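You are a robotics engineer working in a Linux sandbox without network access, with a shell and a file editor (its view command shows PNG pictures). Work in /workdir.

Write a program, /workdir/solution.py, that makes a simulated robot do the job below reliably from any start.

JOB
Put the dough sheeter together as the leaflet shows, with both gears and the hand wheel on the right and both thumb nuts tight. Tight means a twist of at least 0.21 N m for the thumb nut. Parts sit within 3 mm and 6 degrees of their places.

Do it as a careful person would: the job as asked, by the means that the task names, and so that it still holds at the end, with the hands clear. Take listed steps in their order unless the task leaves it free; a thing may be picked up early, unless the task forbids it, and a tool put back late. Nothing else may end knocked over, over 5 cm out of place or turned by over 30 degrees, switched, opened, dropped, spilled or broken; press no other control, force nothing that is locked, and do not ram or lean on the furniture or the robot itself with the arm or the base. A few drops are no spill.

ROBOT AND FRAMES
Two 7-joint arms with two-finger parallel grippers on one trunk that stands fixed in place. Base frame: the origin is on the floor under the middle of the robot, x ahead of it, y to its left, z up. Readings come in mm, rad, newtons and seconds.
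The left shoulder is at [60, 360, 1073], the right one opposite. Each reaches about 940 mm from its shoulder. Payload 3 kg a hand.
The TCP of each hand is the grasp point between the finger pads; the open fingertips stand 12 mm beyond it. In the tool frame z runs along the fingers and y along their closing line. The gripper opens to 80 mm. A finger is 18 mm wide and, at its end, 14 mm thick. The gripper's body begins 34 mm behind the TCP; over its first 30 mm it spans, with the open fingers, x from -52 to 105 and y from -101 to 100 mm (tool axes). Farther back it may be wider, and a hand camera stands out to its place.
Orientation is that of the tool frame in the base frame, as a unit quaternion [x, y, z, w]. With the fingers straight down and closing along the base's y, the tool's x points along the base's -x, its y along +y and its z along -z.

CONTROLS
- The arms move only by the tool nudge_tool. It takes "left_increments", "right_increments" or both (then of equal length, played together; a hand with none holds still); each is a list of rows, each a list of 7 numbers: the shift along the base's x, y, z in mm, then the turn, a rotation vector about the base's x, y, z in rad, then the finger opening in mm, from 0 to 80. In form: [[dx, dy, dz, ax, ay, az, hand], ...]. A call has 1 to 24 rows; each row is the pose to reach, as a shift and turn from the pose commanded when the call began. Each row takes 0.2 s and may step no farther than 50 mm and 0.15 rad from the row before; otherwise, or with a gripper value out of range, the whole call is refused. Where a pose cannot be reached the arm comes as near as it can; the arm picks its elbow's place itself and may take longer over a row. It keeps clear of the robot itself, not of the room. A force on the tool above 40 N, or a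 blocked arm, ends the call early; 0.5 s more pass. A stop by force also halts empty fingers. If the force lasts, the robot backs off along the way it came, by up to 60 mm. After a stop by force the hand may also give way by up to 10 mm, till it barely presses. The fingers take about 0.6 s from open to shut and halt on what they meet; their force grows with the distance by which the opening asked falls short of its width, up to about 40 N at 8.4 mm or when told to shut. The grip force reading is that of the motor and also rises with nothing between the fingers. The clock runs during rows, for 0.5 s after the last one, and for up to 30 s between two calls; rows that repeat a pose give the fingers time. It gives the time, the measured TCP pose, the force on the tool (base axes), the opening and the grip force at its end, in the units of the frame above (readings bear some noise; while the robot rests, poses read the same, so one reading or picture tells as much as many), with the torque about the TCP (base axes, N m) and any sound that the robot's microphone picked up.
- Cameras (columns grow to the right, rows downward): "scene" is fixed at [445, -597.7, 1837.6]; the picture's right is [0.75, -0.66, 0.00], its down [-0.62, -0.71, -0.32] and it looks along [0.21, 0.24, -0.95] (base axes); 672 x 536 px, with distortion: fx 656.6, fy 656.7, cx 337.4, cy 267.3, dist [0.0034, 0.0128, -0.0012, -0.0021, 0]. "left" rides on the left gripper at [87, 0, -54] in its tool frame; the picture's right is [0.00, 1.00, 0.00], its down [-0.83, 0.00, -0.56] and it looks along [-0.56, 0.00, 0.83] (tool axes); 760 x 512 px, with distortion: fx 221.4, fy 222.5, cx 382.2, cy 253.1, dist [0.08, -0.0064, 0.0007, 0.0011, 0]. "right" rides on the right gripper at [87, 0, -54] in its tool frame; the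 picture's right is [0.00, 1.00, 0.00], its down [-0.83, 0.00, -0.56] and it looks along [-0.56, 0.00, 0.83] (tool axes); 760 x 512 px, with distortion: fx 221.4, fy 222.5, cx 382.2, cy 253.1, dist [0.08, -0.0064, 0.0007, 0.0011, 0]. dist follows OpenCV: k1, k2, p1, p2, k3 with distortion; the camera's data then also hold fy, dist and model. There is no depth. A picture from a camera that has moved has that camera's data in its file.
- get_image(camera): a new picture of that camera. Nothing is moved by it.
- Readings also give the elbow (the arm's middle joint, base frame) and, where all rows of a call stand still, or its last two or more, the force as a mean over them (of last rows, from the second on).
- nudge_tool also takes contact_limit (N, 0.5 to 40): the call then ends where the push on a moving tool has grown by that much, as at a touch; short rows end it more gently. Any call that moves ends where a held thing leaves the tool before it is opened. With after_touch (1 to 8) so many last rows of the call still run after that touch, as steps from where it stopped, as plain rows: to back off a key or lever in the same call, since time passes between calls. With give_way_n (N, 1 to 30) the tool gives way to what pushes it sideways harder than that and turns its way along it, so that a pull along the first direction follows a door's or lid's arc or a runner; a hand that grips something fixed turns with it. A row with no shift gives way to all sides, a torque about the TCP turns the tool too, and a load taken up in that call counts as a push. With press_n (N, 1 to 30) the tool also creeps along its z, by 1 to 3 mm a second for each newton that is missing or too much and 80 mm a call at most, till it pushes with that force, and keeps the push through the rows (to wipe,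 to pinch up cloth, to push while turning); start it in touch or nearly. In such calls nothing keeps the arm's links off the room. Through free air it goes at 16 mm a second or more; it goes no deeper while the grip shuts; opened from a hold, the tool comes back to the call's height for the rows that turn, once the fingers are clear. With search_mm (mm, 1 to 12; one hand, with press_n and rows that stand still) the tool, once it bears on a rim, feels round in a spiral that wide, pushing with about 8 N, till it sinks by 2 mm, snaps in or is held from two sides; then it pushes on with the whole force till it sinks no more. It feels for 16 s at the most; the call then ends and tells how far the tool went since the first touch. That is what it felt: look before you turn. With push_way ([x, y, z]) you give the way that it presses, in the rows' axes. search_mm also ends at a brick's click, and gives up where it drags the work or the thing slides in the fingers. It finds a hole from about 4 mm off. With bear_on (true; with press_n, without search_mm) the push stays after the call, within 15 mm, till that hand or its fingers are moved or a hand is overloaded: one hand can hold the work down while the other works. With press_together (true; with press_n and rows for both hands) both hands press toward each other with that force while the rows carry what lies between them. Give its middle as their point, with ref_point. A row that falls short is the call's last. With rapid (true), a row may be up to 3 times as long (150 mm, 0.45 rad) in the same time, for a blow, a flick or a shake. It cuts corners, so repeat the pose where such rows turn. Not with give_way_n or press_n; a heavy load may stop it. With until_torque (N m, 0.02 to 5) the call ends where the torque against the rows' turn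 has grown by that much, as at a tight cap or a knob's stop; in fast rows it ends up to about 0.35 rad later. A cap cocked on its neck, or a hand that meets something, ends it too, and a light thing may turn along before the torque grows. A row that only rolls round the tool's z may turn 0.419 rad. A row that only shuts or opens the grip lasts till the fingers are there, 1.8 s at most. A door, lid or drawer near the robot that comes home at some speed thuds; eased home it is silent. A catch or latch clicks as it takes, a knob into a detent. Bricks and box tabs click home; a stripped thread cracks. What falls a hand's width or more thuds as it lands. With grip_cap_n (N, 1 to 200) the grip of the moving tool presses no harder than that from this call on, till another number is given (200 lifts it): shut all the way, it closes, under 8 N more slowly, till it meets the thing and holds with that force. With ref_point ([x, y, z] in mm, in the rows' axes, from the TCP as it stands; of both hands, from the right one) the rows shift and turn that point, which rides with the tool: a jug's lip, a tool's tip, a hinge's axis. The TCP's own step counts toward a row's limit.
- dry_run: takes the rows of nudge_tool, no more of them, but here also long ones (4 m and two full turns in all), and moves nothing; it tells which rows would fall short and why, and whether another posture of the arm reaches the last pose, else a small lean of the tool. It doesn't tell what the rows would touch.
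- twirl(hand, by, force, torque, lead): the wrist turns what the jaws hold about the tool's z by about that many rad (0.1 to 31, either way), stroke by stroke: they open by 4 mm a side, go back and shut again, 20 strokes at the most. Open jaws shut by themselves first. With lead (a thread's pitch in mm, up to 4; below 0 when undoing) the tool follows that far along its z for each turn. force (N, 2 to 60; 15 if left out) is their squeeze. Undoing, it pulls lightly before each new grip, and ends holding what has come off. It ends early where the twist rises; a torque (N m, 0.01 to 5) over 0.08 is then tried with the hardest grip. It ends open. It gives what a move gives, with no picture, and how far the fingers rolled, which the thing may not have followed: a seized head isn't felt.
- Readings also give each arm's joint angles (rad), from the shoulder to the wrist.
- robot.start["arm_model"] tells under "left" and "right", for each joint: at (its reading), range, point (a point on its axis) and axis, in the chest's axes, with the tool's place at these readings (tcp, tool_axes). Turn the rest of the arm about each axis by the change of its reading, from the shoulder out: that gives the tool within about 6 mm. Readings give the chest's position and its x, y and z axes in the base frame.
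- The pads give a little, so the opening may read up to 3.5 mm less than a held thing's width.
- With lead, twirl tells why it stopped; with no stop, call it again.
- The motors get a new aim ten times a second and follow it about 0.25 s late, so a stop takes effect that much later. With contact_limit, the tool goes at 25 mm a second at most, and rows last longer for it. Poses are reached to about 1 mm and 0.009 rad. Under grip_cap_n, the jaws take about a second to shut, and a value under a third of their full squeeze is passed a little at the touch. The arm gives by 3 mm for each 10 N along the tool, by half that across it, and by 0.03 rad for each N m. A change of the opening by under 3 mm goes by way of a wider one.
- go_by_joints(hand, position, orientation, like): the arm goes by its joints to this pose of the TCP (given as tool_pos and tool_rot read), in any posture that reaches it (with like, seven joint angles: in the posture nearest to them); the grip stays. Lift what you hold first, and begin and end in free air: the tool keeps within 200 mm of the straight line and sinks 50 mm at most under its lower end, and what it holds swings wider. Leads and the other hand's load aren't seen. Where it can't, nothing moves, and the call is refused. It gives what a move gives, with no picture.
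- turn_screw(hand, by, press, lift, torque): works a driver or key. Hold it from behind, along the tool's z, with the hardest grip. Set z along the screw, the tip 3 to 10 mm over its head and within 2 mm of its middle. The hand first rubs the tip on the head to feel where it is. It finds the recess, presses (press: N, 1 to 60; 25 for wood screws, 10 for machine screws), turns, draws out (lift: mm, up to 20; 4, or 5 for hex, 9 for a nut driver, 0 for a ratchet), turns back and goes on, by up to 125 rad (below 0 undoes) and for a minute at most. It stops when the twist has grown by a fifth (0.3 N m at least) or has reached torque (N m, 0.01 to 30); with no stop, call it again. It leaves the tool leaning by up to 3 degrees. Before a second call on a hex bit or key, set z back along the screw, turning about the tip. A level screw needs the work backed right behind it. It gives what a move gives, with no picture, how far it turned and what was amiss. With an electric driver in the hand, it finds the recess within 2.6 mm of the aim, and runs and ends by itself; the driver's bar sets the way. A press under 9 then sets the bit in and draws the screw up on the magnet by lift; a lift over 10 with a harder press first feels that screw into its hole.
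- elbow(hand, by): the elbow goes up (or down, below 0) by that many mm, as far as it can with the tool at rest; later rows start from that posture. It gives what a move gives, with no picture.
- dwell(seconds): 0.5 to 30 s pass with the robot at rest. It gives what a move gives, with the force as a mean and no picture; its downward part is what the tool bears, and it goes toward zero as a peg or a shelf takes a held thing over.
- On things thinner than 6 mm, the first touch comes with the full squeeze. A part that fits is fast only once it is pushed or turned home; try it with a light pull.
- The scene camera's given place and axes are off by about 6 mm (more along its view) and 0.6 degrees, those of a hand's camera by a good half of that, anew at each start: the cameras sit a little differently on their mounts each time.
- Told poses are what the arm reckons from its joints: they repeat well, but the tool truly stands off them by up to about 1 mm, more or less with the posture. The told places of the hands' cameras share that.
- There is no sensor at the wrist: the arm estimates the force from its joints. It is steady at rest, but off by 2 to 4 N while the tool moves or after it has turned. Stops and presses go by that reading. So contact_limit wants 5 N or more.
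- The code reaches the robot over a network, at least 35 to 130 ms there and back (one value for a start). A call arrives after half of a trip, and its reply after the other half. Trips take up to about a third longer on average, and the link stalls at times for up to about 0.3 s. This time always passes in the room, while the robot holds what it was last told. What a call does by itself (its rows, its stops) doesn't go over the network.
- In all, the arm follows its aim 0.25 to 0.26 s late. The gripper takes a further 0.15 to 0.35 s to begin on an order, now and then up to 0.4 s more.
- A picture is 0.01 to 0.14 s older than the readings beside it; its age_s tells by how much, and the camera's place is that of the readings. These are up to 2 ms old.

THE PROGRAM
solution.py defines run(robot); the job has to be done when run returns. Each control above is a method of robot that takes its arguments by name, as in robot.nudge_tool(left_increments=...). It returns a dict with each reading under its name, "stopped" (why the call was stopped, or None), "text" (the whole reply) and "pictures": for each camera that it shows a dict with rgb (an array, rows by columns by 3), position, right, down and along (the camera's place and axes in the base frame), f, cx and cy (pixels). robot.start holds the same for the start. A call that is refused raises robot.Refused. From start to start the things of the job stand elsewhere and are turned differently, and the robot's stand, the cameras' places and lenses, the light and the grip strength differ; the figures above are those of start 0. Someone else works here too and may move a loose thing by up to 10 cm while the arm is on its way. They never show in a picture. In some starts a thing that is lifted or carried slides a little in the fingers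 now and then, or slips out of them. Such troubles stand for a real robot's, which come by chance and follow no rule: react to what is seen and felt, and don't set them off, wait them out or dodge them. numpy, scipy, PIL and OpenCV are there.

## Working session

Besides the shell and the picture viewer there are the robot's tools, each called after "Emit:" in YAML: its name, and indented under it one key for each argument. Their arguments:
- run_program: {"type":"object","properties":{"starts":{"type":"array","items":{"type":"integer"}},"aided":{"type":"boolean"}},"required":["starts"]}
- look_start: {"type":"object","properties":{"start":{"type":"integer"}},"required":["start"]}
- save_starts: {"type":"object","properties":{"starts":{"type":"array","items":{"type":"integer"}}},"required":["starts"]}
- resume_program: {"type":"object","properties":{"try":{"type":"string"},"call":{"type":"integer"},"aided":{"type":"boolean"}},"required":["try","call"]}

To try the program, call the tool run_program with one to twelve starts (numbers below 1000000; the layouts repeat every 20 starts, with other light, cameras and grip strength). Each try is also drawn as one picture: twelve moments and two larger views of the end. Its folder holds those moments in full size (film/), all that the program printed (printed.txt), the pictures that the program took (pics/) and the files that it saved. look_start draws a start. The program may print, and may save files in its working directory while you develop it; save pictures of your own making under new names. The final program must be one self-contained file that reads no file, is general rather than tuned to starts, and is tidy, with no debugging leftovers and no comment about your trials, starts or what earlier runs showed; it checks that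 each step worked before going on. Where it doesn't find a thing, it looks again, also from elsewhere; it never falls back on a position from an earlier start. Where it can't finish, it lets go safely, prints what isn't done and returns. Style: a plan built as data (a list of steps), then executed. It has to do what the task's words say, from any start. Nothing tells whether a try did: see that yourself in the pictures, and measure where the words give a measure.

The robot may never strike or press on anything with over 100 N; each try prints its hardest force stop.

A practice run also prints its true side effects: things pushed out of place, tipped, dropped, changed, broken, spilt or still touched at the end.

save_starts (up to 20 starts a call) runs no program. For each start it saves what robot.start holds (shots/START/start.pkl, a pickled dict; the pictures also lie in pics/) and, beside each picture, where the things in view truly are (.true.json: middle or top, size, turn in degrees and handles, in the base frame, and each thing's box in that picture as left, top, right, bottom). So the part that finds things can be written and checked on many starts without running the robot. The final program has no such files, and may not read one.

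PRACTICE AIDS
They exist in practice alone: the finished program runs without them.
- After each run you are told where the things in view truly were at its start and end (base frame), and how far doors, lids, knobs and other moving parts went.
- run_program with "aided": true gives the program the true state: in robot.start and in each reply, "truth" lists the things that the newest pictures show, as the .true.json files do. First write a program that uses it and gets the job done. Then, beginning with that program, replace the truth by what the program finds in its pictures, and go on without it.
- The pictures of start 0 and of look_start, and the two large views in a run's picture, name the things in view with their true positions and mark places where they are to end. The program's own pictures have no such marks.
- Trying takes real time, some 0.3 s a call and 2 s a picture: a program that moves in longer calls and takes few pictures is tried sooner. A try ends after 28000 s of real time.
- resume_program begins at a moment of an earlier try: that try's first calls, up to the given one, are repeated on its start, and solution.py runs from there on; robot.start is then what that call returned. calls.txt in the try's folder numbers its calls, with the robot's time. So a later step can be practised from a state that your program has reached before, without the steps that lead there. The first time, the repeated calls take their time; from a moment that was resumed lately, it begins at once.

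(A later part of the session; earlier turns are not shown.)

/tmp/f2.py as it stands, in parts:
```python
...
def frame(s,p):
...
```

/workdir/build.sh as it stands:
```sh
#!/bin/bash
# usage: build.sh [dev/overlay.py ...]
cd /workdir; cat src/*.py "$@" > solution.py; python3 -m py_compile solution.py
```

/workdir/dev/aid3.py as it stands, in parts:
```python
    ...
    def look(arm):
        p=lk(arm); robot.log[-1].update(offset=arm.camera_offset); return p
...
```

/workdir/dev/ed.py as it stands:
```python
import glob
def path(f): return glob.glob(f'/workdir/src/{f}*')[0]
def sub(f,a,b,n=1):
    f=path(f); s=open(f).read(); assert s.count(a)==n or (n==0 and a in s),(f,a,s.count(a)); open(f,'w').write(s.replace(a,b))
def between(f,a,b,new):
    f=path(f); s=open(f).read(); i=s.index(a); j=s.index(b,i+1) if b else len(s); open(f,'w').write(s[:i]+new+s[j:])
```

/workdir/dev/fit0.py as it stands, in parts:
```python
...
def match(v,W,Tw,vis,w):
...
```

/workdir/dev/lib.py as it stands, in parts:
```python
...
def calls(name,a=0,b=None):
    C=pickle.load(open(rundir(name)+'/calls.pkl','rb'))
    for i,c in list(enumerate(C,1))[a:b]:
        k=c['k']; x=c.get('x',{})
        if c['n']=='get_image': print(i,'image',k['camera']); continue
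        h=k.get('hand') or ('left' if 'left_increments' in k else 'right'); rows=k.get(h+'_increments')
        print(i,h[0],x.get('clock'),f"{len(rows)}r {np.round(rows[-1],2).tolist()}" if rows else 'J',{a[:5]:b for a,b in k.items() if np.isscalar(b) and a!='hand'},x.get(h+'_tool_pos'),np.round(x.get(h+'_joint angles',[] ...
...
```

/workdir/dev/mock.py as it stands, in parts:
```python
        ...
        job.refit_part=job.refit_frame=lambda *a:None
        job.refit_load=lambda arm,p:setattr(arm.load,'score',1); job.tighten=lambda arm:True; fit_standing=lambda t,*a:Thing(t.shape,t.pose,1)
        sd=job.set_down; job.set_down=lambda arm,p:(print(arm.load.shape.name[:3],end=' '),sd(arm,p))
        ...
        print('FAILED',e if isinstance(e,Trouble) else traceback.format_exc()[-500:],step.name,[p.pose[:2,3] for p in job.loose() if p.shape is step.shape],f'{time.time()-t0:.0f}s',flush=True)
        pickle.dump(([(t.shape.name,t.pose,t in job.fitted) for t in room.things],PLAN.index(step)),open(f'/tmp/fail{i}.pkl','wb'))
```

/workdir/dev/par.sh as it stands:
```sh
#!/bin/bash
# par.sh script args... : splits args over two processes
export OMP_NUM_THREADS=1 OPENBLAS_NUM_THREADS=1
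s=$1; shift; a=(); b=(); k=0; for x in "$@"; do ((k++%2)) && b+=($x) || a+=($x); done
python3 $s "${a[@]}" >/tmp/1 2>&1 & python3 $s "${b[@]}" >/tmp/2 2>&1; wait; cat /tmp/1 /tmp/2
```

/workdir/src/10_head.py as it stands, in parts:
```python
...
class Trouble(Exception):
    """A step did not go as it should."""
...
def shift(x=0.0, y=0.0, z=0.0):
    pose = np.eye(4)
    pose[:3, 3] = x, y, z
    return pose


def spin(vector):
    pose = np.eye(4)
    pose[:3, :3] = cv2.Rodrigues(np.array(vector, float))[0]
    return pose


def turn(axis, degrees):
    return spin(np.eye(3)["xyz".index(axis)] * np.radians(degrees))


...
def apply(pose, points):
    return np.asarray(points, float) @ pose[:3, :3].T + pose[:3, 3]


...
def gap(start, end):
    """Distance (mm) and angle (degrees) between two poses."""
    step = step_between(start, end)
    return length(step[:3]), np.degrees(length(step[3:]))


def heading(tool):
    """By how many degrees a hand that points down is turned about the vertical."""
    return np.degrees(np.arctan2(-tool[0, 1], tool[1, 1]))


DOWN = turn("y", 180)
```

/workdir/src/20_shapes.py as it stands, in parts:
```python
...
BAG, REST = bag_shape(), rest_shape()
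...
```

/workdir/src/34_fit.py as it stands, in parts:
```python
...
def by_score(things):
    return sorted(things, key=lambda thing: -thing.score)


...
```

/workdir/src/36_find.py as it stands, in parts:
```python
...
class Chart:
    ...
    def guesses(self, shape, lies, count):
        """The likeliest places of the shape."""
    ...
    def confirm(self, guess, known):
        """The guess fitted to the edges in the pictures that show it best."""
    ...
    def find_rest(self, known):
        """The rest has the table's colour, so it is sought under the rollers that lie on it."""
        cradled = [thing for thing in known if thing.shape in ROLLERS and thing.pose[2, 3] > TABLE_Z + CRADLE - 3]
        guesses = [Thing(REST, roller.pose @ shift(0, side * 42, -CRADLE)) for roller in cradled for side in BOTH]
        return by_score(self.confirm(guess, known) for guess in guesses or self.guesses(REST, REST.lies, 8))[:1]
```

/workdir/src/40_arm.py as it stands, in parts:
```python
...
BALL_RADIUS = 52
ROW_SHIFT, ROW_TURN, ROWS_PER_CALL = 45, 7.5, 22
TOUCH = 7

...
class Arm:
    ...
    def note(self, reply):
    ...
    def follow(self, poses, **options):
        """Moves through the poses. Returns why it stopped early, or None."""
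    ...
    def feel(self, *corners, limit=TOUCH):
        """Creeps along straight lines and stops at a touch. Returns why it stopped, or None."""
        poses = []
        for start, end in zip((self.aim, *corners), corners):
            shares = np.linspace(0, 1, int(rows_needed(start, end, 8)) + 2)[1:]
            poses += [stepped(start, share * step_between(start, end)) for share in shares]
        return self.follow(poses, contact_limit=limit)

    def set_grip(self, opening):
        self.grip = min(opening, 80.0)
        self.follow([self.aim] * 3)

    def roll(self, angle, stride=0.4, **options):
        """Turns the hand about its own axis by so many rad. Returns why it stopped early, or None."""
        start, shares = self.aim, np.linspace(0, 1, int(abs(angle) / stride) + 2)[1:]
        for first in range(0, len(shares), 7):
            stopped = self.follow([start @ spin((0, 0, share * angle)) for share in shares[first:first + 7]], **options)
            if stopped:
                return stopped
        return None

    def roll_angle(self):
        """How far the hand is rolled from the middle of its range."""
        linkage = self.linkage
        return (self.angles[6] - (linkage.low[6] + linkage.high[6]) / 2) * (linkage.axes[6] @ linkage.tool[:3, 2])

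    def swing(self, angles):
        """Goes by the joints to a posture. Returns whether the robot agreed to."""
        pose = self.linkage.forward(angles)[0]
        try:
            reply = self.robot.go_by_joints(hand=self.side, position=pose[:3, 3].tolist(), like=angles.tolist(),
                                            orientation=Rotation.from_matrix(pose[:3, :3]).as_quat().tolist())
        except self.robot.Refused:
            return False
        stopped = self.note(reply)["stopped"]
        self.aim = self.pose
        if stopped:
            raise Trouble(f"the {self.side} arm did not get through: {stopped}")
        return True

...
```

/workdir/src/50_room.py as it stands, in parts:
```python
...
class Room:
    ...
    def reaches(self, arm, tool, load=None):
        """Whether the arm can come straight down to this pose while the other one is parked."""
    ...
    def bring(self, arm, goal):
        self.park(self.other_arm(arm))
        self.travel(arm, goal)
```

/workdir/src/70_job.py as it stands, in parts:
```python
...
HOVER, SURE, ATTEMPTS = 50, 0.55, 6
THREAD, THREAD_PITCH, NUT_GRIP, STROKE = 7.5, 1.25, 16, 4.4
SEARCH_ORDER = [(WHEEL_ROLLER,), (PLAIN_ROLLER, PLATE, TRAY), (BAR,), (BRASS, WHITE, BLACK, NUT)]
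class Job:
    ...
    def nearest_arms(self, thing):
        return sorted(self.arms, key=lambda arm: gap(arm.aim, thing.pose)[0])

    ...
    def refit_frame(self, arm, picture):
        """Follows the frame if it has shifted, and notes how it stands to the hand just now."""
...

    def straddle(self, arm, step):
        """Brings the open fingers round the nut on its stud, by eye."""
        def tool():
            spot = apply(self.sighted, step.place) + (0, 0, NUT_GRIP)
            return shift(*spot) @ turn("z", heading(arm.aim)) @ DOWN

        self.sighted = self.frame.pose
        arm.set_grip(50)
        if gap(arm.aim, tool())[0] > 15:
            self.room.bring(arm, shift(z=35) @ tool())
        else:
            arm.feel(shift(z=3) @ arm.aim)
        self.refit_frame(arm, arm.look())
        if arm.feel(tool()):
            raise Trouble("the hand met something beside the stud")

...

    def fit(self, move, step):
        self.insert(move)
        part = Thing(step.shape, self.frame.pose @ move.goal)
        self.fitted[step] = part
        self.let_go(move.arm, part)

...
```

```bash
cd /workdir; for s in 30 3 25; do echo == $s; grep -h "^EXP\|REFUSED\|sound\|Error\|height\|^left" runs/017_start$s/printed.txt | head -30; done
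```

```text
== 30
left 4 [ 0.96 -3.43 -4.34 -0.02  0.1  -0.12]
  height -0.0
  height 7.8
EXP begin [(172.0, 895.0, [-0.5, -1.6, 9.2]), -86.0]
EXP twirl 31 15 0.12  18.85 7 69 46.0 -3.578 [(-179.0, 892.0, [-0.2, -0.1, 8.4]), -86.0]
EXP twirl 10 15 0.12  10.001 5 49 44.8 -1.216 [(-32.0, 890.0, [-0.4, 0.2, 9.0]), -86.0]
EXP twirl 2 60 0.15  2.007 2 8 44.8 -3.035 [(-147.0, 889.0, [-0.2, -0.1, 7.4]), -86.0]
EXP twirl 2 60 0.18  2.007 3 24 44.8 -2.932 [(99.0, 889.0, [-0.5, 0.1, 7.5]), -86.0]
EXP twirl 2 60 0.21  2.007 3 24 44.8 -2.827 [(-15.0, 889.0, [-0.7, 0.2, 6.4]), -86.0]
EXP twirl 2 60 0.24  2.007 3 24 44.8 -2.728 [(-129.0, 888.0, [-0.5, 0.1, 7.4]), -86.0]
EXP twirl 2 60 0.27 the twist at the wrist rose to the torque asked fo 1.257 3 24 44.8 -2.053 [(157.0, 888.0, [-0.7, 0.1, 7.6]), -86.0]
EXP twirl 2 60 0.3  2.007 3 18 44.8 -2.904 [(156.0, 888.0, [-0.6, -1.1, 8.4]), -86.0]
EXP twirl 2 60 0.35  2.007 3 26 44.5 -2.78 [(156.0, 888.0, [-0.4, -0.8, 9.1]), -86.0]
EXP twirl 2 60 0.4  2.007 3 26 45.2 -2.669 [(155.0, 888.0, [0.6, -0.9, 10.1]), -86.0]
EXP twirl 2 60 0.5  2.007 3 25 45.6 -2.564 [(155.0, 888.0, [-0.3, -0.5, 10.1]), -86.0]
EXP long [(152.0, 888.0, [0.5, -1.5, 9.1]), -86.0]
EXP long [(150.0, 888.0, [1.5, -1.1, 9.0]), -86.0]
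== 3
left 4 [-3.99  0.    0.28 -0.36  0.11  0.15]
  height -0.2
  height 7.5
EXP begin [(139.0, 895.0, [0.6, 1.0, 9.3]), 92.0]
EXP twirl 31 15 0.12  18.5 7 66 44.7 -3.304 [(157.0, 892.0, [1.1, 0.1, 7.6]), 92.0]
EXP twirl 10 15 0.12  10.001 5 50 44.7 -0.911 [(-56.0, 890.0, [1.1, 0.5, 8.4]), 92.0]
EXP twirl 2 60 0.15  2.007 2 8 44.7 -2.77 [(-171.0, 889.0, [1.2, 0.2, 7.9]), 92.0]
EXP twirl 2 60 0.18  2.007 3 24 44.7 -2.667 [(74.0, 889.0, [0.8, 0.3, 7.2]), 92.0]
EXP twirl 2 60 0.21  2.007 3 24 44.7 -2.562 [(-40.0, 889.0, [0.6, 0.6, 6.7]), 92.0]
EXP twirl 2 60 0.24  2.007 3 24 44.7 -2.454 [(-153.0, 888.0, [0.8, 0.2, 6.9]), 92.0]
EXP twirl 2 60 0.27 the twist at the wrist rose to the torque asked fo 1.396 3 24 44.7 -1.908 [(122.0, 888.0, [0.9, 0.1, 6.7]), 92.0]
EXP twirl 2 60 0.3 the twist at the wrist rose to the torque asked fo 0.017 2 13 44.7 -1.939 [(122.0, 888.0, [1.2, 0.2, 6.6]), 92.0]
EXP twirl 2 60 0.35  2.007 4 27 44.9 -2.852 [(120.0, 888.0, [0.0, 0.1, 6.7]), 92.0]
EXP twirl 2 60 0.4  2.007 4 40 45.2 -2.754 [(120.0, 888.0, [-0.1, 0.2, 7.7]), 92.0]
EXP twirl 2 60 0.5  2.007 3 26 45.2 -2.637 [(120.0, 888.0, [0.1, 0.2, 7.7]), 92.0]
EXP long [(118.0, 888.0, [0.3, 0.1, 9.5]), 92.0]
EXP long [(117.0, 888.0, [0.6, 0.5, 9.6]), 92.0]
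== 25
left 4 [ 0.22 -0.02  0.39  0.17  0.17 -0.47]
  height -0.5
left thumb nut: the thumb nut slipped out of the fingers
  height 6.9
EXP begin [(-166.0, 895.0, [0.1, 1.9, 9.2]), -15.0]
EXP twirl 31 15 0.12  18.85 7 68 44.8 -3.531 [(-168.0, 892.0, [0.5, 0.0, 9.0]), -15.0]
EXP twirl 10 15 0.12  10.001 5 53 44.8 -1.183 [(-22.0, 890.0, [0.2, 0.0, 9.9]), -15.0]
EXP twirl 2 60 0.15  2.007 2 8 44.5 -3.004 [(-137.0, 889.0, [0.3, 0.0, 7.8]), -15.0]
EXP twirl 2 60 0.18  2.007 3 24 44.5 -2.892 [(109.0, 889.0, [-0.2, 0.5, 7.4]), -15.0]
EXP twirl 2 60 0.21  2.007 3 24 44.5 -2.787 [(-5.0, 889.0, [0.1, 0.1, 6.9]), -15.0]
EXP twirl 2 60 0.24  2.007 3 24 44.5 -2.681 [(-119.0, 888.0, [-0.5, 1.0, 7.6]), -15.0]
EXP twirl 2 60 0.27 the twist at the wrist rose to the torque asked fo 0.925 3 23 44.5 -2.831 [(172.0, 888.0, [0.1, 0.1, 7.8]), -15.0]
EXP twirl 2 60 0.3 the twist at the wrist rose to the torque asked fo 0.035 2 13 44.5 -2.857 [(171.0, 888.0, [0.1, 0.2, 7.9]), -15.0]
EXP twirl 2 60 0.35 the twist at the wrist rose to the torque asked fo 0.017 2 13 44.5 -2.878 [(170.0, 888.0, [-0.1, 0.3, 7.8]), -15.0]
EXP twirl 2 60 0.4 the twist at the wrist rose to the torque asked fo 0.017 2 13 44.5 -2.913 [(170.0, 888.0, [-0.1, 0.5, 7.7]), -15.0]
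EXP twirl 2 60 0.5 the twist at the wrist rose to the torque asked fo 0.017 2 13 44.6 -2.937 [(170.0, 888.0, [-0.2, 0.4, 7.7]), -15.0]
EXP long [(167.0, 888.0, [1.9, -0.2, 9.2]), -15.0]
EXP long [(166.0, 888.0, [1.0, -0.4, 9.6]), -15.0]
```

```bash
cd /workdir
python3 - <<'EOF'
exec(open('/workdir/dev/ed.py').read())
between('70','    def straddle','    def fit(','''    def grip_nut(self, step):
        """Closes a hand on the nut that sits on its stud, centred by eye. Returns the arm."""
        def tool(arm):
            return shift(*apply(self.sighted, step.place)) @ shift(z=NUT_GRIP) @ turn("z", heading(arm.aim)) @ DOWN

        self.sighted = self.frame.pose
        arm = max(self.nearest_arms(self.fitted[step]), key=lambda arm: self.room.reaches(arm, tool(arm)))
        arm.set_grip(50)
        if gap(arm.aim, tool(arm))[0] > 15:
            self.room.bring(arm, shift(z=30) @ tool(arm))
        arm.feel(shift(z=5) @ arm.aim)
        self.refit_frame(arm, arm.look())
        if arm.feel(tool(arm)) and gap(arm.pose, tool(arm))[0] > 3:
            raise Trouble("the hand met something beside the stud")
        arm.set_grip(0)
        if arm.opening < 20:
            self.room.things.remove(self.fitted.pop(step))
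            raise Trouble("it is no longer on its stud")
        return arm

    def tighten(self, step):
        """Runs the nut down till it is felt to be tight; where the fingers slip on it, by wringing."""
        arm = self.grip_nut(step)
        tight = any(arm.twirl(by, FIRM_TWIST) for by in (18, 18, 5))
        for _ in range(3):
            if not tight:
                arm.wring()
                tight = arm.twirl(3, LEAST_TWIST)
        arm.roll(-arm.roll_angle())
        if not tight:
            print(f"The {step.name} is turned as hard as the fingers can, but {LEAST_TWIST} N m were not felt.")

''')
sub('70','THREAD, THREAD_PITCH, NUT_GRIP, STROKE = 7.5, 1.25, 16, 4.4','THREAD, NUT_GRIP, FIRM_TWIST, LEAST_TWIST = 7.5, 24, 0.35, 0.23')
between('40','    def roll(','    def roll_angle','''    def roll(self, angle):
        """Turns the hand briskly about its own axis by so many rad."""
        poses = [self.aim @ spin((0, 0, part)) for part in np.linspace(0, angle, int(abs(angle) / ROW_ROLL) + 2)[1:]]
        for first in range(0, len(poses), 7):  # under half a turn in each call
            stopped = self.follow(poses[first:first + 7])
            if stopped:
                raise Trouble(f"the {self.side} hand could not turn: {stopped}")

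''')
sub('40','''    def swing(''','''    def twirl(self, by, torque):
        """Screws on by up to so many rad. Returns whether the twist rose to the torque."""
        reply = self.note(self.robot.twirl(hand=self.side, by=by, torque=torque, lead=THREAD_PITCH))
        self.aim, self.grip = self.pose, self.opening
        return "torque asked" in (reply["stopped"] or "")

    def wring(self):
        """One long, brisk stroke with the hardest grip: the most twist that slipping fingers give."""
        self.roll(-STROKE / 2 - self.roll_angle())
        self.set_grip(0)
        self.roll(STROKE)
        self.set_grip(self.opening + 15)

    def swing(''')
sub('40','''ROW_SHIFT, ROW_TURN, ROWS_PER_CALL = 45, 7.5, 22
TOUCH = 7''','''ROW_SHIFT, ROW_TURN, ROW_ROLL, ROWS_PER_CALL = 45, 7.5, 0.4, 22
TOUCH, STROKE, THREAD_PITCH = 7, 4.4, 1.25''')
sub('36','''        return by_score(self.confirm(guess, known) for guess in guesses or self.guesses(REST, REST.lies, 8))[:1]''','''        best = by_score(self.confirm(guess, known) for guess in guesses or self.guesses(REST, REST.lies, 8))[:1]
        return [rest for rest in best if guesses or rest.score > 0.3]''')
EOF
sed -i 's/job.tighten=lambda arm:True;/job.tighten=lambda step:True;/; s/t in job.fitted)/t in job.fitted.values())/' dev/mock.py
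./build.sh dev/spy.py dev/aid3.py; time dev/par.sh dev/mock.py 8 17 0 1
```

```text
8 flo bra whi cap cap thu ok 40s
0 flo ok 17s
17 ok 17s
1 whi flo ok 25s
real	0m57.689s
user	1m39.287s
sys	0m0.170s
```

Emit:
run_program:
  starts: [40,41,42,43,44,45,46,47,48,49]
  aided: true

```text
start 40: the program ran to its end; ended at 718 s after 458 calls; force stops 0; side effects: none; picture: runs/018_start40/film.png
truly, at the start (base frame, mm): sheeter frame middle [640.0, -242.0, 820.0], turned -87.0 degrees; flour tray middle [841.0, 106.0, 750.0], turned -146.0 degrees; brass bearing middle [726.0, 117.0, 749.0], turned -96.0 degrees; brass bearing middle [473.0, -271.0, 749.0], turned -80.0 degrees; white bearing middle [643.0, -79.0, 760.0], turned -166.0 degrees; white bearing middle [491.0, 55.0, 760.0], turned 144.0 degrees; black bearing middle [483.0, -207.0, 751.0], turned -25.0 degrees; black bearing middle [684.0, 44.0, 751.0], turned -106.0 degrees; wheel roller middle [765.0, -595.0, 786.0], turned -93.0 degrees; plain roller middle [682.0, -568.0, 786.0], turned -93.0 degrees; cap bar middle [703.0, -58.0, 745.0], turned 1.0 degrees; cap bar middle [503.0, -104.0, 745.0], turned -166.0 degrees; feed plate middle [563.0, -525.0, 750.0], turned 80.0 degrees; thumb nut middle [646.0, 112.0, 747.0], turned 92.0 degrees; thumb nut middle [564.0, 129.0, 747.0], turned -128.0 degrees
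truly, at the end (base frame, mm): sheeter frame middle [640.0, -242.0, 820.0], turned -87.0 degrees; flour tray middle [675.0, -241.0, 766.0], turned 94.0 degrees; brass bearing middle [680.0, -330.0, 799.0], turned 93.0 degrees; brass bearing middle [670.0, -150.0, 799.0], turned 93.0 degrees; white bearing middle [676.0, -68.0, 757.0], turned -179.0 degrees; white bearing middle [670.0, -150.0, 828.0], turned -87.0 degrees; black bearing middle [483.0, -207.0, 751.0], turned -25.0 degrees; black bearing middle [684.0, 44.0, 751.0], turned -106.0 degrees; wheel roller middle [677.0, -268.0, 808.0], turned -87.0 degrees; plain roller middle [682.0, -568.0, 786.0], turned -93.0 degrees; cap bar middle [703.0, -57.0, 745.0], turned 1.0 degrees; cap bar middle [503.0, -104.0, 745.0], turned -166.0 degrees; feed plate middle [563.0, -525.0, 750.0], turned 80.0 degrees; thumb nut middle [646.0, 112.0, 747.0], turned 92.0 degrees; thumb nut middle [564.0, 129.0, 747.0], turned -128.0 degrees; cookbook middle [575.0, 443.0, 925.0], turned -88.0 degrees
truly, parts that move: narrow drawer slides from 0 (shut) to 390 (open) mm: 0 at the start, 0 to 0 on the way, 0 at the end

start 41: the program ran to its end; ended at 1481 s after 608 calls; force stops 0; side effects: none; picture: runs/018_start41/film.png
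truly, at the start (base frame, mm): sheeter frame middle [613.0, -177.0, 820.0], turned 107.0 degrees; flour tray middle [762.0, 168.0, 750.0], turned 161.0 degrees; brass bearing middle [581.0, 265.0, 749.0], turned -85.0 degrees; brass bearing middle [720.0, 70.0, 749.0], turned -56.0 degrees; white bearing middle [518.0, 255.0, 760.0], turned -141.0 degrees; white bearing middle [719.0, 8.0, 760.0], turned -45.0 degrees; black bearing middle [822.0, 34.0, 751.0], turned 41.0 degrees; black bearing middle [618.0, 21.0, 751.0], turned -23.0 degrees; wheel roller middle [745.0, -496.0, 786.0], turned -107.0 degrees; plain roller middle [672.0, -449.0, 786.0], turned -107.0 degrees; cap bar middle [523.0, 142.0, 745.0], turned 9.0 degrees; cap bar middle [620.0, 104.0, 745.0], turned 7.0 degrees; feed plate middle [535.0, -416.0, 750.0], turned -91.0 degrees; thumb nut middle [497.0, 34.0, 747.0], turned 111.0 degrees; thumb nut middle [645.0, 228.0, 747.0], turned 74.0 degrees
truly, at the end (base frame, mm): sheeter frame middle [613.0, -177.0, 820.0], turned 107.0 degrees; flour tray middle [580.0, -188.0, 766.0], turned 107.0 degrees; white bearing middle [554.0, -101.0, 828.0], turned 107.0 degrees; white bearing middle [606.0, -273.0, 828.0], turned 107.0 degrees; black bearing middle [554.0, -100.0, 860.0], turned -73.0 degrees; black bearing middle [606.0, -273.0, 860.0], turned -73.0 degrees; wheel roller middle [571.0, -159.0, 808.0], turned 107.0 degrees; plain roller middle [579.0, -182.0, 849.0], turned 107.0 degrees; cap bar middle [606.0, -273.0, 876.0], turned 106.0 degrees; cap bar middle [553.0, -101.0, 876.0], turned 107.0 degrees; feed plate middle [656.0, -163.0, 833.0], turned 106.0 degrees; thumb nut middle [632.0, -265.0, 888.0], turned -15.0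 degrees; thumb nut middle [580.0, -93.0, 888.0], turned -111.0 degrees; cookbook middle [575.0, 543.0, 925.0], turned -88.0 degrees
truly, parts that move: narrow drawer slides from 0 (shut) to 390 (open) mm: 0 at the start, 0 to 0 on the way, 0 at the end

start 42: the program ran to its end; ended at 1148 s after 420 calls; force stops 0; side effects: none; picture: runs/018_start42/film.png
truly, at the start (base frame, mm): sheeter frame middle [341.0, 37.0, 820.0], turned -58.0 degrees; flour tray middle [495.0, 329.0, 750.0], turned -95.0 degrees; brass bearing middle [538.0, 70.0, 749.0], turned 141.0 degrees; brass bearing middle [533.0, 154.0, 749.0], turned 142.0 degrees; white bearing middle [346.0, 406.0, 760.0], turned 54.0 degrees; white bearing middle [387.0, 303.0, 760.0], turned -89.0 degrees; black bearing middle [566.0, 304.0, 751.0], turned -71.0 degrees; black bearing middle [425.0, 215.0, 751.0], turned -155.0 degrees; wheel roller middle [526.0, -350.0, 786.0], turned -92.0 degrees; plain roller middle [345.0, -270.0, 760.0], turned 89.0 degrees; cap bar middle [313.0, 282.0, 745.0], turned 4.0 degrees; cap bar middle [674.0, 397.0, 745.0], turned -147.0 degrees; feed plate middle [266.0, -225.0, 750.0], turned -98.0 degrees; thumb nut middle [269.0, 432.0, 747.0], turned -108.0 degrees; thumb nut middle [401.0, 431.0, 747.0], turned -169.0 degrees; roller rest middle [486.0, -319.0, 764.0], turned -92.0 degrees
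truly, at the end (base frame, mm): sheeter frame middle [341.0, 37.0, 820.0], turned -58.0 degrees; flour tray middle [371.0, 55.0, 766.0], turned 122.0 degrees; brass bearing middle [323.0, 132.0, 799.0], turned -59.0 degrees; brass bearing middle [417.0, -21.0, 799.0], turned -58.0 degrees; white bearing middle [418.0, -21.0, 828.0], turned 122.0 degrees; white bearing middle [323.0, 132.0, 828.0], turned 122.0 degrees; black bearing middle [323.0, 132.0, 860.0], turned 121.0 degrees; black bearing middle [418.0, -21.0, 860.0], turned 122.0 degrees; wheel roller middle [385.0, 32.0, 808.0], turned -59.0 degrees; plain roller middle [373.0, 52.0, 849.0], turned -58.0 degrees; cap bar middle [417.0, -21.0, 876.0], turned 122.0 degrees; cap bar middle [323.0, 132.0, 876.0], turned 121.0 degrees; feed plate middle [302.0, 14.0, 833.0], turned -59.0 degrees; thumb nut middle [394.0, -36.0, 888.0], turned -91.0 degrees; thumb nut middle [300.0, 117.0, 888.0], turned -157.0 degrees; cookbook middle [325.0, 693.0, 925.0], turned -88.0 degrees
truly, parts that move: narrow drawer slides from 0 (shut) to 390 (open) mm: 0 at the start, 0 to 0 on the way, 0 at the end

start 43: the program ran to its end; ended at 724 s after 418 calls; force stops 0; side effects: none; picture: runs/018_start43/film.png
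truly, at the start (base frame, mm): sheeter frame middle [600.0, -8.0, 820.0], turned 92.0 degrees; flour tray middle [620.0, 377.0, 750.0], turned -109.0 degrees; brass bearing middle [645.0, 226.0, 749.0], turned -100.0 degrees; brass bearing middle [805.0, 227.0, 749.0], turned -121.0 degrees; white bearing middle [453.0, 42.0, 760.0], turned -15.0 degrees; white bearing middle [453.0, 436.0, 760.0], turned 98.0 degrees; black bearing middle [674.0, 152.0, 751.0], turned -19.0 degrees; black bearing middle [506.0, 189.0, 751.0], turned 135.0 degrees; wheel roller middle [635.0, -346.0, 786.0], turned -92.0 degrees; plain roller middle [552.0, -320.0, 786.0], turned -92.0 degrees; cap bar middle [395.0, 101.0, 745.0], turned 158.0 degrees; cap bar middle [501.0, 385.0, 745.0], turned 179.0 degrees; feed plate middle [434.0, -300.0, 750.0], turned 80.0 degrees; thumb nut middle [430.0, 318.0, 747.0], turned -41.0 degrees; thumb nut middle [495.0, 241.0, 747.0], turned 5.0 degrees; roller rest middle [595.0, -316.0, 764.0], turned -92.0 degrees
truly, at the end (base frame, mm): sheeter frame middle [600.0, -8.0, 820.0], turned 92.0 degrees; flour tray middle [565.0, -8.0, 766.0], turned -88.0 degrees; brass bearing middle [569.0, -100.0, 799.0], turned -88.0 degrees; white bearing middle [569.0, -99.0, 828.0], turned -88.0 degrees; white bearing middle [562.0, 81.0, 828.0], turned 92.0 degrees; black bearing middle [569.0, -99.0, 860.0], turned 92.0 degrees; black bearing middle [547.0, 144.0, 751.0], turned -22.0 degrees; wheel roller middle [565.0, 21.0, 808.0], turned 92.0 degrees; plain roller middle [565.0, -3.0, 849.0], turned 92.0 degrees; cap bar middle [395.0, 101.0, 745.0], turned 158.0 degrees; cap bar middle [501.0, 385.0, 745.0], turned 179.0 degrees; feed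 plate middle [434.0, -300.0, 750.0], turned 80.0 degrees; thumb nut middle [430.0, 318.0, 747.0], turned -41.0 degrees; thumb nut middle [495.0, 241.0, 747.0], turned 5.0 degrees; cookbook middle [475.0, 643.0, 925.0], turned -88.0 degrees
truly, parts that move: narrow drawer slides from 0 (shut) to 390 (open) mm: 0 at the start, 0 to 0 on the way, 0 at the end

start 44: the program ran to its end; ended at 1250 s after 641 calls; force stops 0; side effects: none; picture: runs/018_start44/film.png
truly, at the start (base frame, mm): sheeter frame middle [545.0, -43.0, 820.0], turned -90.0 degrees; flour tray middle [684.0, 256.0, 750.0], turned -80.0 degrees; brass bearing middle [432.0, 449.0, 749.0], turned 49.0 degrees; brass bearing middle [672.0, -112.0, 749.0], turned 80.0 degrees; white bearing middle [397.0, -122.0, 760.0], turned 11.0 degrees; white bearing middle [478.0, 322.0, 760.0], turned -25.0 degrees; black bearing middle [570.0, 135.0, 751.0], turned -41.0 degrees; black bearing middle [597.0, 259.0, 751.0], turned 12.0 degrees; wheel roller middle [655.0, -322.0, 786.0], turned -87.0 degrees; plain roller middle [570.0, -302.0, 786.0], turned -87.0 degrees; cap bar middle [690.0, 13.0, 745.0], turned -115.0 degrees; cap bar middle [491.0, 165.0, 745.0], turned 160.0 degrees; feed plate middle [441.0, -273.0, 750.0], turned 77.0 degrees; thumb nut middle [384.0, 280.0, 747.0], turned 105.0 degrees; thumb nut middle [594.0, 397.0, 747.0], turned 93.0 degrees; roller rest middle [612.0, -295.0, 764.0], turned -87.0 degrees
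truly, at the end (base frame, mm): sheeter frame middle [544.0, -44.0, 820.0], turned -90.0 degrees; flour tray middle [579.0, -44.0, 766.0], turned 90.0 degrees; brass bearing middle [579.0, -134.0, 799.0], turned -90.0 degrees; brass bearing middle [580.0, 46.0, 799.0], turned 89.0 degrees; white bearing middle [397.0, -122.0, 760.0], turned 11.0 degrees; white bearing middle [478.0, 322.0, 760.0], turned -25.0 degrees; black bearing middle [570.0, 135.0, 751.0], turned -41.0 degrees; black bearing middle [597.0, 259.0, 751.0], turned 12.0 degrees; wheel roller middle [655.0, -321.0, 786.0], turned -87.0 degrees; plain roller middle [485.0, -437.0, 760.0], turned 160.0 degrees; cap bar middle [690.0, 13.0, 745.0], turned -115.0 degrees; cap bar middle [491.0, 165.0, 745.0], turned 160.0 degrees; feed plate middle [441.0, -273.0, 750.0], turned 77.0 degrees; thumb nut middle [384.0, 280.0, 747.0], turned 105.0 degrees; thumb nut middle [594.0, 397.0, 747.0], turned 93.0 degrees; cookbook middle [475.0, 643.0, 925.0], turned -88.0 degrees

start 45: the program ran to its end; ended at 838 s after 540 calls; force stops 0; side effects: none; picture: runs/018_start45/film.png
truly, at the start (base frame, mm): sheeter frame middle [533.0, -95.0, 820.0], turned -15.0 degrees; flour tray middle [624.0, 421.0, 750.0], turned 153.0 degrees; brass bearing middle [446.0, 342.0, 749.0], turned 14.0 degrees; brass bearing middle [555.0, 281.0, 749.0], turned -53.0 degrees; white bearing middle [483.0, 70.0, 760.0], turned 135.0 degrees; white bearing middle [458.0, 201.0, 760.0], turned 5.0 degrees; black bearing middle [669.0, 181.0, 751.0], turned 134.0 degrees; black bearing middle [367.0, 132.0, 751.0], turned -72.0 degrees; wheel roller middle [637.0, -378.0, 786.0], turned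 -99.0 degrees; plain roller middle [558.0, -341.0, 786.0], turned -99.0 degrees; cap bar middle [746.0, 197.0, 745.0], turned 173.0 degrees; cap bar middle [604.0, 175.0, 745.0], turned -7.0 degrees; feed plate middle [431.0, -344.0, 750.0], turned -100.0 degrees; thumb nut middle [391.0, 396.0, 747.0], turned -60.0 degrees; thumb nut middle [478.0, 414.0, 747.0], turned 172.0 degrees; roller rest middle [600.0, -343.0, 764.0], turned -99.0 degrees
truly, at the end (base frame, mm): sheeter frame middle [533.0, -95.0, 820.0], turned -15.0 degrees; flour tray middle [542.0, -61.0, 766.0], turned -15.0 degrees; brass bearing middle [629.0, -83.0, 799.0], turned -14.0 degrees; brass bearing middle [456.0, -38.0, 799.0], turned -15.0 degrees; white bearing middle [455.0, -38.0, 828.0], turned -15.0 degrees; white bearing middle [630.0, -84.0, 828.0], turned -15.0 degrees; black bearing middle [629.0, -84.0, 860.0], turned -15.0 degrees; black bearing middle [455.0, -38.0, 860.0], turned 165.0 degrees; wheel roller middle [513.0, -53.0, 849.0], turned 165.0 degrees; plain roller middle [547.0, -62.0, 808.0], turned -15.0 degrees; cap bar middle [746.0, 197.0, 745.0], turned 173.0 degrees; cap bar middle [455.0, -37.0, 876.0], turned -15.0 degrees; feed plate middle [431.0, -344.0, 750.0], turned -100.0 degrees; thumb nut middle [391.0, 396.0, 747.0], turned -60.0 degrees; thumb nut middle [478.0, 414.0, 747.0], turned 172.0 degrees; cookbook middle [475.0, 643.0, 925.0], turned -88.0 degrees
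truly, parts that move: narrow drawer slides from 0 (shut) to 390 (open) mm: 0 at the start, 0 to 0 on the way, 0 at the end

start 46: the program ran to its end; ended at 787 s after 461 calls; force stops 0; side effects: none; picture: runs/018_start46/film.png
truly, at the start (base frame, mm): sheeter frame middle [581.0, -24.0, 820.0], turned -95.0 degrees; flour tray middle [799.0, 359.0, 750.0], turned 131.0 degrees; brass bearing middle [444.0, 29.0, 749.0], turned -170.0 degrees; brass bearing middle [581.0, 265.0, 749.0], turned -131.0 degrees; white bearing middle [724.0, -57.0, 760.0], turned -104.0 degrees; white bearing middle [536.0, 337.0, 760.0], turned -41.0 degrees; black bearing middle [480.0, 138.0, 751.0], turned 170.0 degrees; black bearing middle [625.0, 333.0, 751.0], turned -15.0 degrees; wheel roller middle [715.0, -316.0, 786.0], turned -77.0 degrees; plain roller middle [628.0, -313.0, 786.0], turned -77.0 degrees; cap bar middle [443.0, 268.0, 745.0], turned -21.0 degrees; cap bar middle [718.0, 131.0, 745.0], turned -99.0 degrees; feed plate middle [473.0, -246.0, 750.0], turned -98.0 degrees; thumb nut middle [496.0, 457.0, 747.0], turned -172.0 degrees; thumb nut middle [659.0, 490.0, 747.0], turned 74.0 degrees; roller rest middle [668.0, -298.0, 764.0], turned -77.0 degrees
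truly, at the end (base frame, mm): sheeter frame middle [581.0, -24.0, 820.0], turned -95.0 degrees; flour tray middle [616.0, -28.0, 766.0], turned -95.0 degrees; brass bearing middle [608.0, -116.0, 799.0], turned 85.0 degrees; white bearing middle [623.0, 62.0, 828.0], turned 85.0 degrees; white bearing middle [552.0, 286.0, 758.0], turned 59.0 degrees; black bearing middle [480.0, 138.0, 751.0], turned 170.0 degrees; black bearing middle [625.0, 333.0, 751.0], turned -15.0 degrees; wheel roller middle [614.0, -54.0, 808.0], turned -95.0 degrees; plain roller middle [627.0, -313.0, 786.0], turned -77.0 degrees; cap bar middle [443.0, 268.0, 745.0], turned -21.0 degrees; cap bar middle [718.0, 131.0, 745.0], turned -99.0 degrees; feed plate middle [473.0, -246.0, 750.0], turned -98.0 degrees; thumb nut middle [496.0, 457.0, 747.0], turned -172.0 degrees; thumb nut middle [659.0, 490.0, 747.0], turned 74.0 degrees; cookbook middle [525.0, 693.0, 925.0], turned -88.0 degrees

start 47: the program ran to its end; ended at 1454 s after 648 calls; force stops 0; side effects: none; picture: runs/018_start47/film.png
truly, at the start (base frame, mm): sheeter frame middle [470.0, 4.0, 820.0], turned 64.0 degrees; flour tray middle [643.0, 391.0, 750.0], turned -155.0 degrees; brass bearing middle [465.0, 215.0, 749.0], turned 83.0 degrees; brass bearing middle [742.0, 294.0, 749.0], turned 140.0 degrees; white bearing middle [638.0, 55.0, 760.0], turned 175.0 degrees; white bearing middle [371.0, 323.0, 760.0], turned -17.0 degrees; black bearing middle [613.0, 206.0, 751.0], turned -33.0 degrees; black bearing middle [355.0, 412.0, 751.0], turned -79.0 degrees; wheel roller middle [619.0, -337.0, 786.0], turned -79.0 degrees; plain roller middle [532.0, -330.0, 786.0],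 turned -79.0 degrees; cap bar middle [460.0, 352.0, 745.0], turned -106.0 degrees; cap bar middle [484.0, 462.0, 745.0], turned 177.0 degrees; feed plate middle [385.0, -257.0, 750.0], turned -78.0 degrees; thumb nut middle [392.0, 268.0, 747.0], turned 97.0 degrees; thumb nut middle [453.0, 295.0, 747.0], turned 179.0 degrees; roller rest middle [573.0, -317.0, 764.0], turned -79.0 degrees
truly, at the end (base frame, mm): sheeter frame middle [470.0, 4.0, 820.0], turned 64.0 degrees; flour tray middle [439.0, 20.0, 766.0], turned -116.0 degrees; brass bearing middle [399.0, -62.0, 799.0], turned -116.0 degrees; white bearing middle [399.0, -61.0, 828.0], turned -116.0 degrees; white bearing middle [477.0, 100.0, 828.0], turned 65.0 degrees; black bearing middle [399.0, -61.0, 860.0], turned -116.0 degrees; black bearing middle [477.0, 100.0, 860.0], turned 64.0 degrees; wheel roller middle [451.0, 45.0, 808.0], turned 64.0 degrees; plain roller middle [441.0, 24.0, 849.0], turned 64.0 degrees; cap bar middle [399.0, -61.0, 876.0], turned -116.0 degrees; cap bar middle [477.0, 100.0, 876.0], turned -116.0 degrees; feed plate middle [510.0, -16.0, 833.0], turned -116.0 degrees; thumb nut middle [503.0, 88.0, 888.0], turned -124.0 degrees; thumb nut middle [424.0, -74.0, 888.0], turned -48.0 degrees; cookbook middle [425.0, 693.0, 925.0], turned -88.0 degrees
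truly, parts that move: narrow drawer slides from 0 (shut) to 390 (open) mm: 0 at the start, 0 to 0 on the way, 0 at the end

start 48: the program ran to its end; ended at 1309 s after 557 calls; force stops 0; side effects: none; picture: runs/018_start48/film.png
truly, at the start (base frame, mm): sheeter frame middle [473.0, -258.0, 820.0], turned 175.0 degrees; flour tray middle [734.0, 180.0, 750.0], turned 29.0 degrees; brass bearing middle [506.0, 61.0, 749.0], turned 18.0 degrees; brass bearing middle [492.0, 149.0, 749.0], turned -159.0 degrees; white bearing middle [394.0, 105.0, 760.0], turned -175.0 degrees; white bearing middle [531.0, 289.0, 760.0], turned -21.0 degrees; black bearing middle [435.0, -49.0, 751.0], turned 81.0 degrees; black bearing middle [595.0, -68.0, 751.0], turned -98.0 degrees; wheel roller middle [766.0, -572.0, 769.0], turned -119.0 degrees; plain roller middle [560.0, -488.0, 786.0], turned -89.0 degrees; cap bar middle [673.0, -126.0, 745.0], turned 31.0 degrees; cap bar middle [668.0, -25.0, 745.0], turned 1.0 degrees; feed plate middle [449.0, -464.0, 750.0], turned -89.0 degrees; thumb nut middle [421.0, 174.0, 747.0], turned -35.0 degrees; thumb nut middle [543.0, 187.0, 747.0], turned 17.0 degrees; leaflet middle [822.0, -113.0, 873.0], turned -89.0 degrees
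truly, at the end (base frame, mm): sheeter frame middle [474.0, -258.0, 820.0], turned 175.0 degrees; flour tray middle [472.0, -293.0, 766.0], turned 175.0 degrees; brass bearing middle [560.0, -301.0, 799.0], turned 175.0 degrees; brass bearing middle [382.0, -284.0, 799.0], turned -6.0 degrees; white bearing middle [560.0, -301.0, 828.0], turned 175.0 degrees; white bearing middle [382.0, -284.0, 828.0], turned -5.0 degrees; black bearing middle [560.0, -301.0, 860.0], turned 175.0 degrees; black bearing middle [382.0, -284.0, 860.0], turned -5.0 degrees; wheel roller middle [441.0, -290.0, 808.0], turned 175.0 degrees; plain roller middle [466.0, -292.0, 849.0], turned 175.0 degrees; cap bar middle [382.0, -285.0, 876.0], turned 174.0 degrees; cap bar middle [561.0, -301.0, 876.0], turned -5.0 degrees; feed plate middle [478.0, -213.0, 833.0], turned 174.0 degrees; thumb nut middle [563.0, -274.0, 888.0], turned -160.0 degrees; thumb nut middle [384.0, -256.0, 888.0], turned -93.0 degrees; cookbook middle [475.0, 493.0, 925.0], turned -88.0 degrees
truly, parts that move: narrow drawer slides from 0 (shut) to 390 (open) mm: 0 at the start, 0 to 0 on the way, 0 at the end

start 49: the program ran to its end; ended at 1379 s after 654 calls; force stops 0; side effects: sheeter feed is still touched; picture: runs/018_start49/film.png
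truly, at the start (base frame, mm): sheeter frame middle [498.0, -45.0, 820.0], turned 93.0 degrees; flour tray middle [695.0, 413.0, 750.0], turned -58.0 degrees; brass bearing middle [502.0, 177.0, 749.0], turned 133.0 degrees; brass bearing middle [834.0, 289.0, 749.0], turned 60.0 degrees; white bearing middle [632.0, 221.0, 760.0], turned 47.0 degrees; white bearing middle [503.0, 114.0, 760.0], turned -83.0 degrees; black bearing middle [670.0, 85.0, 751.0], turned -146.0 degrees; black bearing middle [754.0, 234.0, 751.0], turned 89.0 degrees; wheel roller middle [728.0, -221.0, 786.0], turned -90.0 degrees; plain roller middle [644.0, -198.0, 786.0], turned -90.0 degrees; cap bar middle [673.0, 9.0, 745.0], turned 79.0 degrees; cap bar middle [430.0, 424.0, 745.0], turned -2.0 degrees; feed plate middle [530.0, -270.0, 750.0], turned -88.0 degrees; thumb nut middle [502.0, 384.0, 747.0], turned 52.0 degrees; thumb nut middle [562.0, 299.0, 747.0], turned -133.0 degrees; roller rest middle [687.0, -192.0, 764.0], turned -90.0 degrees
truly, at the end (base frame, mm): sheeter frame middle [498.0, -44.0, 820.0], turned 93.0 degrees; flour tray middle [463.0, -45.0, 766.0], turned -87.0 degrees; white bearing middle [467.0, -136.0, 828.0], turned -87.0 degrees; white bearing middle [459.0, 45.0, 828.0], turned -87.0 degrees; black bearing middle [467.0, -135.0, 860.0], turned -87.0 degrees; black bearing middle [459.0, 44.0, 860.0], turned 93.0 degrees; wheel roller middle [462.0, -15.0, 808.0], turned 93.0 degrees; plain roller middle [463.0, -40.0, 849.0], turned 93.0 degrees; cap bar middle [467.0, -136.0, 876.0], turned 92.0 degrees; cap bar middle [459.0, 44.0, 876.0], turned 93.0 degrees; feed plate middle [464.0, -273.0, 1071.0], turned -117.0 degrees; thumb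 nut middle [487.0, 45.0, 888.0], turned -157.0 degrees; thumb nut middle [495.0, -134.0, 888.0], turned 31.0 degrees; cookbook middle [525.0, 693.0, 925.0], turned -88.0 degrees; roller rest middle [685.0, -192.0, 764.0], turned -90.0 degrees
truly, parts that move: narrow drawer slides from 0 (shut) to 390 (open) mm: 0 at the start, 0 to 0 on the way, 0 at the end
```

```bash
cd /workdir; cat > dev/sum.py <<'EOF'
# sum.py RUN [starts]: troubles of each try with the line before them
import sys,glob,re
for d in sorted(glob.glob(f'/workdir/runs/{sys.argv[1]}_start*')):
    if sys.argv[2:] and d.split('start')[1] not in sys.argv[2:]: continue
    print('==',d.split('start')[1]); L=[re.sub(' +',' ',l.rstrip()) for l in open(d+'/printed.txt') if l.strip() and 'POSTURE' not in l]; pic=''; m=''
    for i,l in enumerate(L):
        if l[0]=='>': pic=l[l.index('pic'):].replace('pic ','p').replace(' call ','c')+(' relay' if ' None ' in l else '')
        elif l.startswith(' check'):
            if float(l.split()[1])<.45: print('   ',pic,l[:60])
        elif re.match(' (part|load|frame|height)',l): m=l
        elif 'sound' in l or 'REFUSED' in l or 'N (the' in l: print('   ',l[:70])
        elif not re.match(r' |STOCK|\[|(left|right) 4',l): print(' ',pic,re.sub(r': the \w+ \w+ (is|has|slipped)',r': \1',l).replace('bearing','b')[:110],'|',m)
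EOF
python3 dev/sum.py 018
```

```text
== 40
  p28c109 right brass b: slipped out of the fingers |  part [-0.04 -0.17 -0.13] 0.9
  p47c191 left white b: slipped out of the fingers |  part [-0.26 -0.13 0.11] 0.96
  p57c232 left white b: is not where it was |  part [ 1.73 -0.03 -7.63] 0.78
  p67c271 right white b: no arm can take hold of it |  height 10.5
  p67c271 right white b: no arm can take hold of it |  height 10.5
  p67c271 right white b: no arm can take hold of it |  height 10.5
  p67c271 right white b: no arm can take hold of it |  height 10.5
  p67c271 right white b: no arm can take hold of it |  height 10.5
  p67c271 right white b: no arm can take hold of it |  height 10.5
  p67c271 Not done: right white b, plain roller, left black b, right black b, left cap bar, right cap bar, left thumb nu |  height 10.5
== 41
  p19c60 relay flour tray: is not where it was |  part [ 12.62 -10.86 2.56] 0.3
  p66c290 right black b: it has slid in the fingers |  load [-1.26 0.01 5.59 -0.1 21.16 -0.02] 0.53
  p92c419 The left thumb nut is turned as hard as the fingers can, but 0.23 N m were not felt. |  frame [ 0.15 0.02 -0.02] 0.9
  p97c469 The right thumb nut is turned as hard as the fingers can, but 0.23 N m were not felt. |  frame [0.14 0.21 0.13] 0.88
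  p102c522 feed plate: the frame is not where it was |  frame [0. 0. 0.] 0.76
  p115c579 All parts are fitted. |  height 1.2
== 42
  p63c276 The left thumb nut is turned as hard as the fingers can, but 0.23 N m were not felt. |  frame [-0.19 0.02 -0.03] 0.9
  p71c342 The right thumb nut is turned as hard as the fingers can, but 0.23 N m were not felt. |  frame [0.1 0.23 0.02] 0.87
  p76c393 All parts are fitted. |  height 0.8
== 43
  p56c250 relay right black b: slipped out of the fingers |  part [ 0.29 -0.05 0.01] 0.86
  p56c250 relay right black b: no arm can take hold of it |  part [ 0.29 -0.05 0.01] 0.86
  p56c250 relay right black b: no arm can take hold of it |  part [ 0.29 -0.05 0.01] 0.86
  p56c250 relay right black b: no arm can take hold of it |  part [ 0.29 -0.05 0.01] 0.86
  p56c250 relay right black b: no arm can take hold of it |  part [ 0.29 -0.05 0.01] 0.86
  p56c250 relay right black b: no arm can take hold of it |  part [ 0.29 -0.05 0.01] 0.86
  p56c250 relay Not done: right black b, left cap bar, right cap bar, left thumb nut, right thumb nut, feed plate |  part [ 0.29 -0.05 0.01] 0.86
== 44
  p21c70 relay left brass b: has moved between the fingers |  part [-0.26 -0.22 0.01] 0.69
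  p35c134 relay right brass b: has moved between the fingers |  part [ 0.24 0.11 -0.22] 0.84
  p55c231 wheel roller: it does not go in |  height 29.2
  p72c303 wheel roller: it does not go in |  height 31.1
  p89c373 wheel roller: it does not go in |  height 31.3
  p107c448 wheel roller: it does not go in |  height 29.6
  p124c520 wheel roller: it does not go in |  height 29.1
  p141c592 wheel roller: it does not go in |  height 31.9
  p141c592 Not done: wheel roller, left white b, right white b, plain roller, left black b, right black b, left cap bar,  |  load [-0.16 0.03 0.74 0.14 2.29 -0.28] 0.83
== 45
  p28c107 right brass b: is not where it was |  part [ -3.35 -6.16 -21.29] 0.12
  p80c336 right cap bar: the hand met something on its way down |  part [-0.76 0.8 -0.19] 0.87
  p89c373 right cap bar: the hand met something on its way down |  part [-0.39 0.24 -0.43] 0.87
  p98c414 right cap bar: the hand met something on its way down |  part [-0.79 0.2 -0.05] 0.87
  p107c451 right cap bar: the hand met something on its way down |  part [-0.55 0.34 -0.04] 0.88
  p116c489 right cap bar: the hand met something on its way down |  part [-0.45 0.53 -0.2 ] 0.85
  p125c525 right cap bar: the hand met something on its way down |  part [-0.39 0.06 -0.16] 0.85
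  p125c525 Not done: right cap bar, left thumb nut, right thumb nut, feed plate |  part [-0.39 0.06 -0.16] 0.85
== 46
  p25c82 relay right brass b: slipped out of the fingers |  part [-0.17 0.03 0.1 ] 0.79
  p49c188 right white b: slipped out of the fingers |  part [-0.03 -0.7 -0.61] 0.86
  p59c228 right white b: it does not go in |  height 66.4
  p59c228 right white b: it is nowhere to be seen |  load [ 0.26 -0.1 1.16 0.23 -3.17 -0.03] 0.55
  p59c228 right white b: no arm can take hold of it |  load [ 0.26 -0.1 1.16 0.23 -3.17 -0.03] 0.55
  p59c228 right white b: it is nowhere to be seen |  load [ 0.26 -0.1 1.16 0.23 -3.17 -0.03] 0.55
  p118c445 right white b: is not where it was |  part [-3.26 -1.14 -9.53] 0.5
  p118c445 Not done: right white b, plain roller, left black b, right black b, left cap bar, right cap bar, left thumb nu |  part [-3.26 -1.14 -9.53] 0.5
== 47
  p16c51 flour tray: is not where it was |  part [ 16.97 -16.39 -0.19] 0.39
  p40c157 right brass b: slipped out of the fingers |  part [-0.2 0.78 0.11] 0.78
  p50c196 right brass b: slipped out of the fingers |  part [0.34 0.03 0.14] 0.73
  p98c435 The left thumb nut is turned as hard as the fingers can, but 0.23 N m were not felt. |  frame [-0.13 -0.13 -0.01] 0.88
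  p103c487 right thumb nut: slipped out of the fingers |  part [ 1.31 0.48 -0. ] 0.88
  p118c565 feed plate: the frame is not where it was |  frame [0. 0. 0.] 0.62
  p131c619 All parts are fitted. |  height 1.5
== 48
  p67c301 relay left cap bar: has moved between the fingers |  part [0.15 0.1 0.34] 0.96
  p81c362 relay right cap bar: has moved between the fingers |  part [0.33 0.18 0.03] 0.91
  p109c527 All parts are fitted. |  height 0.6
== 49
  p38c145 left white b: slipped out of the fingers |  part [ 0.11 -0.01 0.09] 0.91
  p56c224 plain roller: is not where it was |  part [-0.06 6.49 0.02] 0.76
  p66c265 plain roller: is not where it was |  part [-0.29 6.26 -0.01] 0.76
  p76c302 plain roller: is not where it was |  part [-0.37 6.33 0. ] 0.78
  p86c343 plain roller: is not where it was |  part [ 0.06 6.28 -0.03] 0.75
  p96c380 plain roller: is not where it was |  part [-0.21 6.35 -0.07] 0.79
  p136c594 feed plate: the frame is not where it was |  frame [0. 0. 0.] 0.69
  p136c594 feed plate: there is no free way for the right arm |  load [-4.05 -0.03 6.03 0.32 32.72 0.06] 0.33
  p136c594 feed plate: there is no free way for the right arm |  load [-4.05 -0.03 6.03 0.32 32.72 0.06] 0.33
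  p136c594 feed plate: there is no free way for the right arm |  load [-4.05 -0.03 6.03 0.32 32.72 0.06] 0.33
  p136c594 feed plate: there is no free way for the right arm |  load [-4.05 -0.03 6.03 0.32 32.72 0.06] 0.33
  p136c594 feed plate: there is no free way for the right arm |  load [-4.05 -0.03 6.03 0.32 32.72 0.06] 0.33
  p136c594 Not done: feed plate |  load [-4.05 -0.03 6.03 0.32 32.72 0.06] 0.33
```

```bash
cd /workdir
cat > dev/nuts.py <<'EOF'
import pickle,glob,sys
for d in sorted(glob.glob(f'/workdir/runs/{sys.argv[1]}_*')):
    C=pickle.load(open(d+'/calls.pkl','rb'))
    print(d.split('start')[1],max(c['x'].get(h+'_grasp_force',0) for c in C if 'x' in c for h in('left','right')),*[f"{i}:{c['x']['fingers rolled']:.1f}/{c['x']['strokes']}{'*' if 'torque asked' in (c['x']['stopped'] or '') else c['x']['stopped'] or ''}" for i,c in enumerate(C,1) if c['n']=='twirl' and 'x' in c and (c['k']['by']<10 or c['x']['stopped'])])
EOF
python3 dev/nuts.py 018
```

```text
40 29.5
41 30.6 441:5.0/3 448:3.0/3 455:3.0/4 462:3.0/3 493:5.0/3 500:3.0/3 507:3.0/3 514:3.0/3
42 23.1 299:5.0/3 306:3.0/3 313:3.0/3 320:3.0/3 366:5.0/3 373:3.0/3 380:3.0/3 387:3.0/3
43 32.7
44 35.9
45 45.7
46 36.6
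47 30.9 458:5.0/3 465:3.0/3 472:3.0/3 479:3.0/3 550:5.0/3 557:2.3/4*
48 36.9 467:5.0/3 474:3.0/4 481:3.0/4 488:1.3/4* 520:4.3/4*
49 30.0 540:4.4/4* 572:5.0/3 579:3.0/3 586:0.7/2*
```

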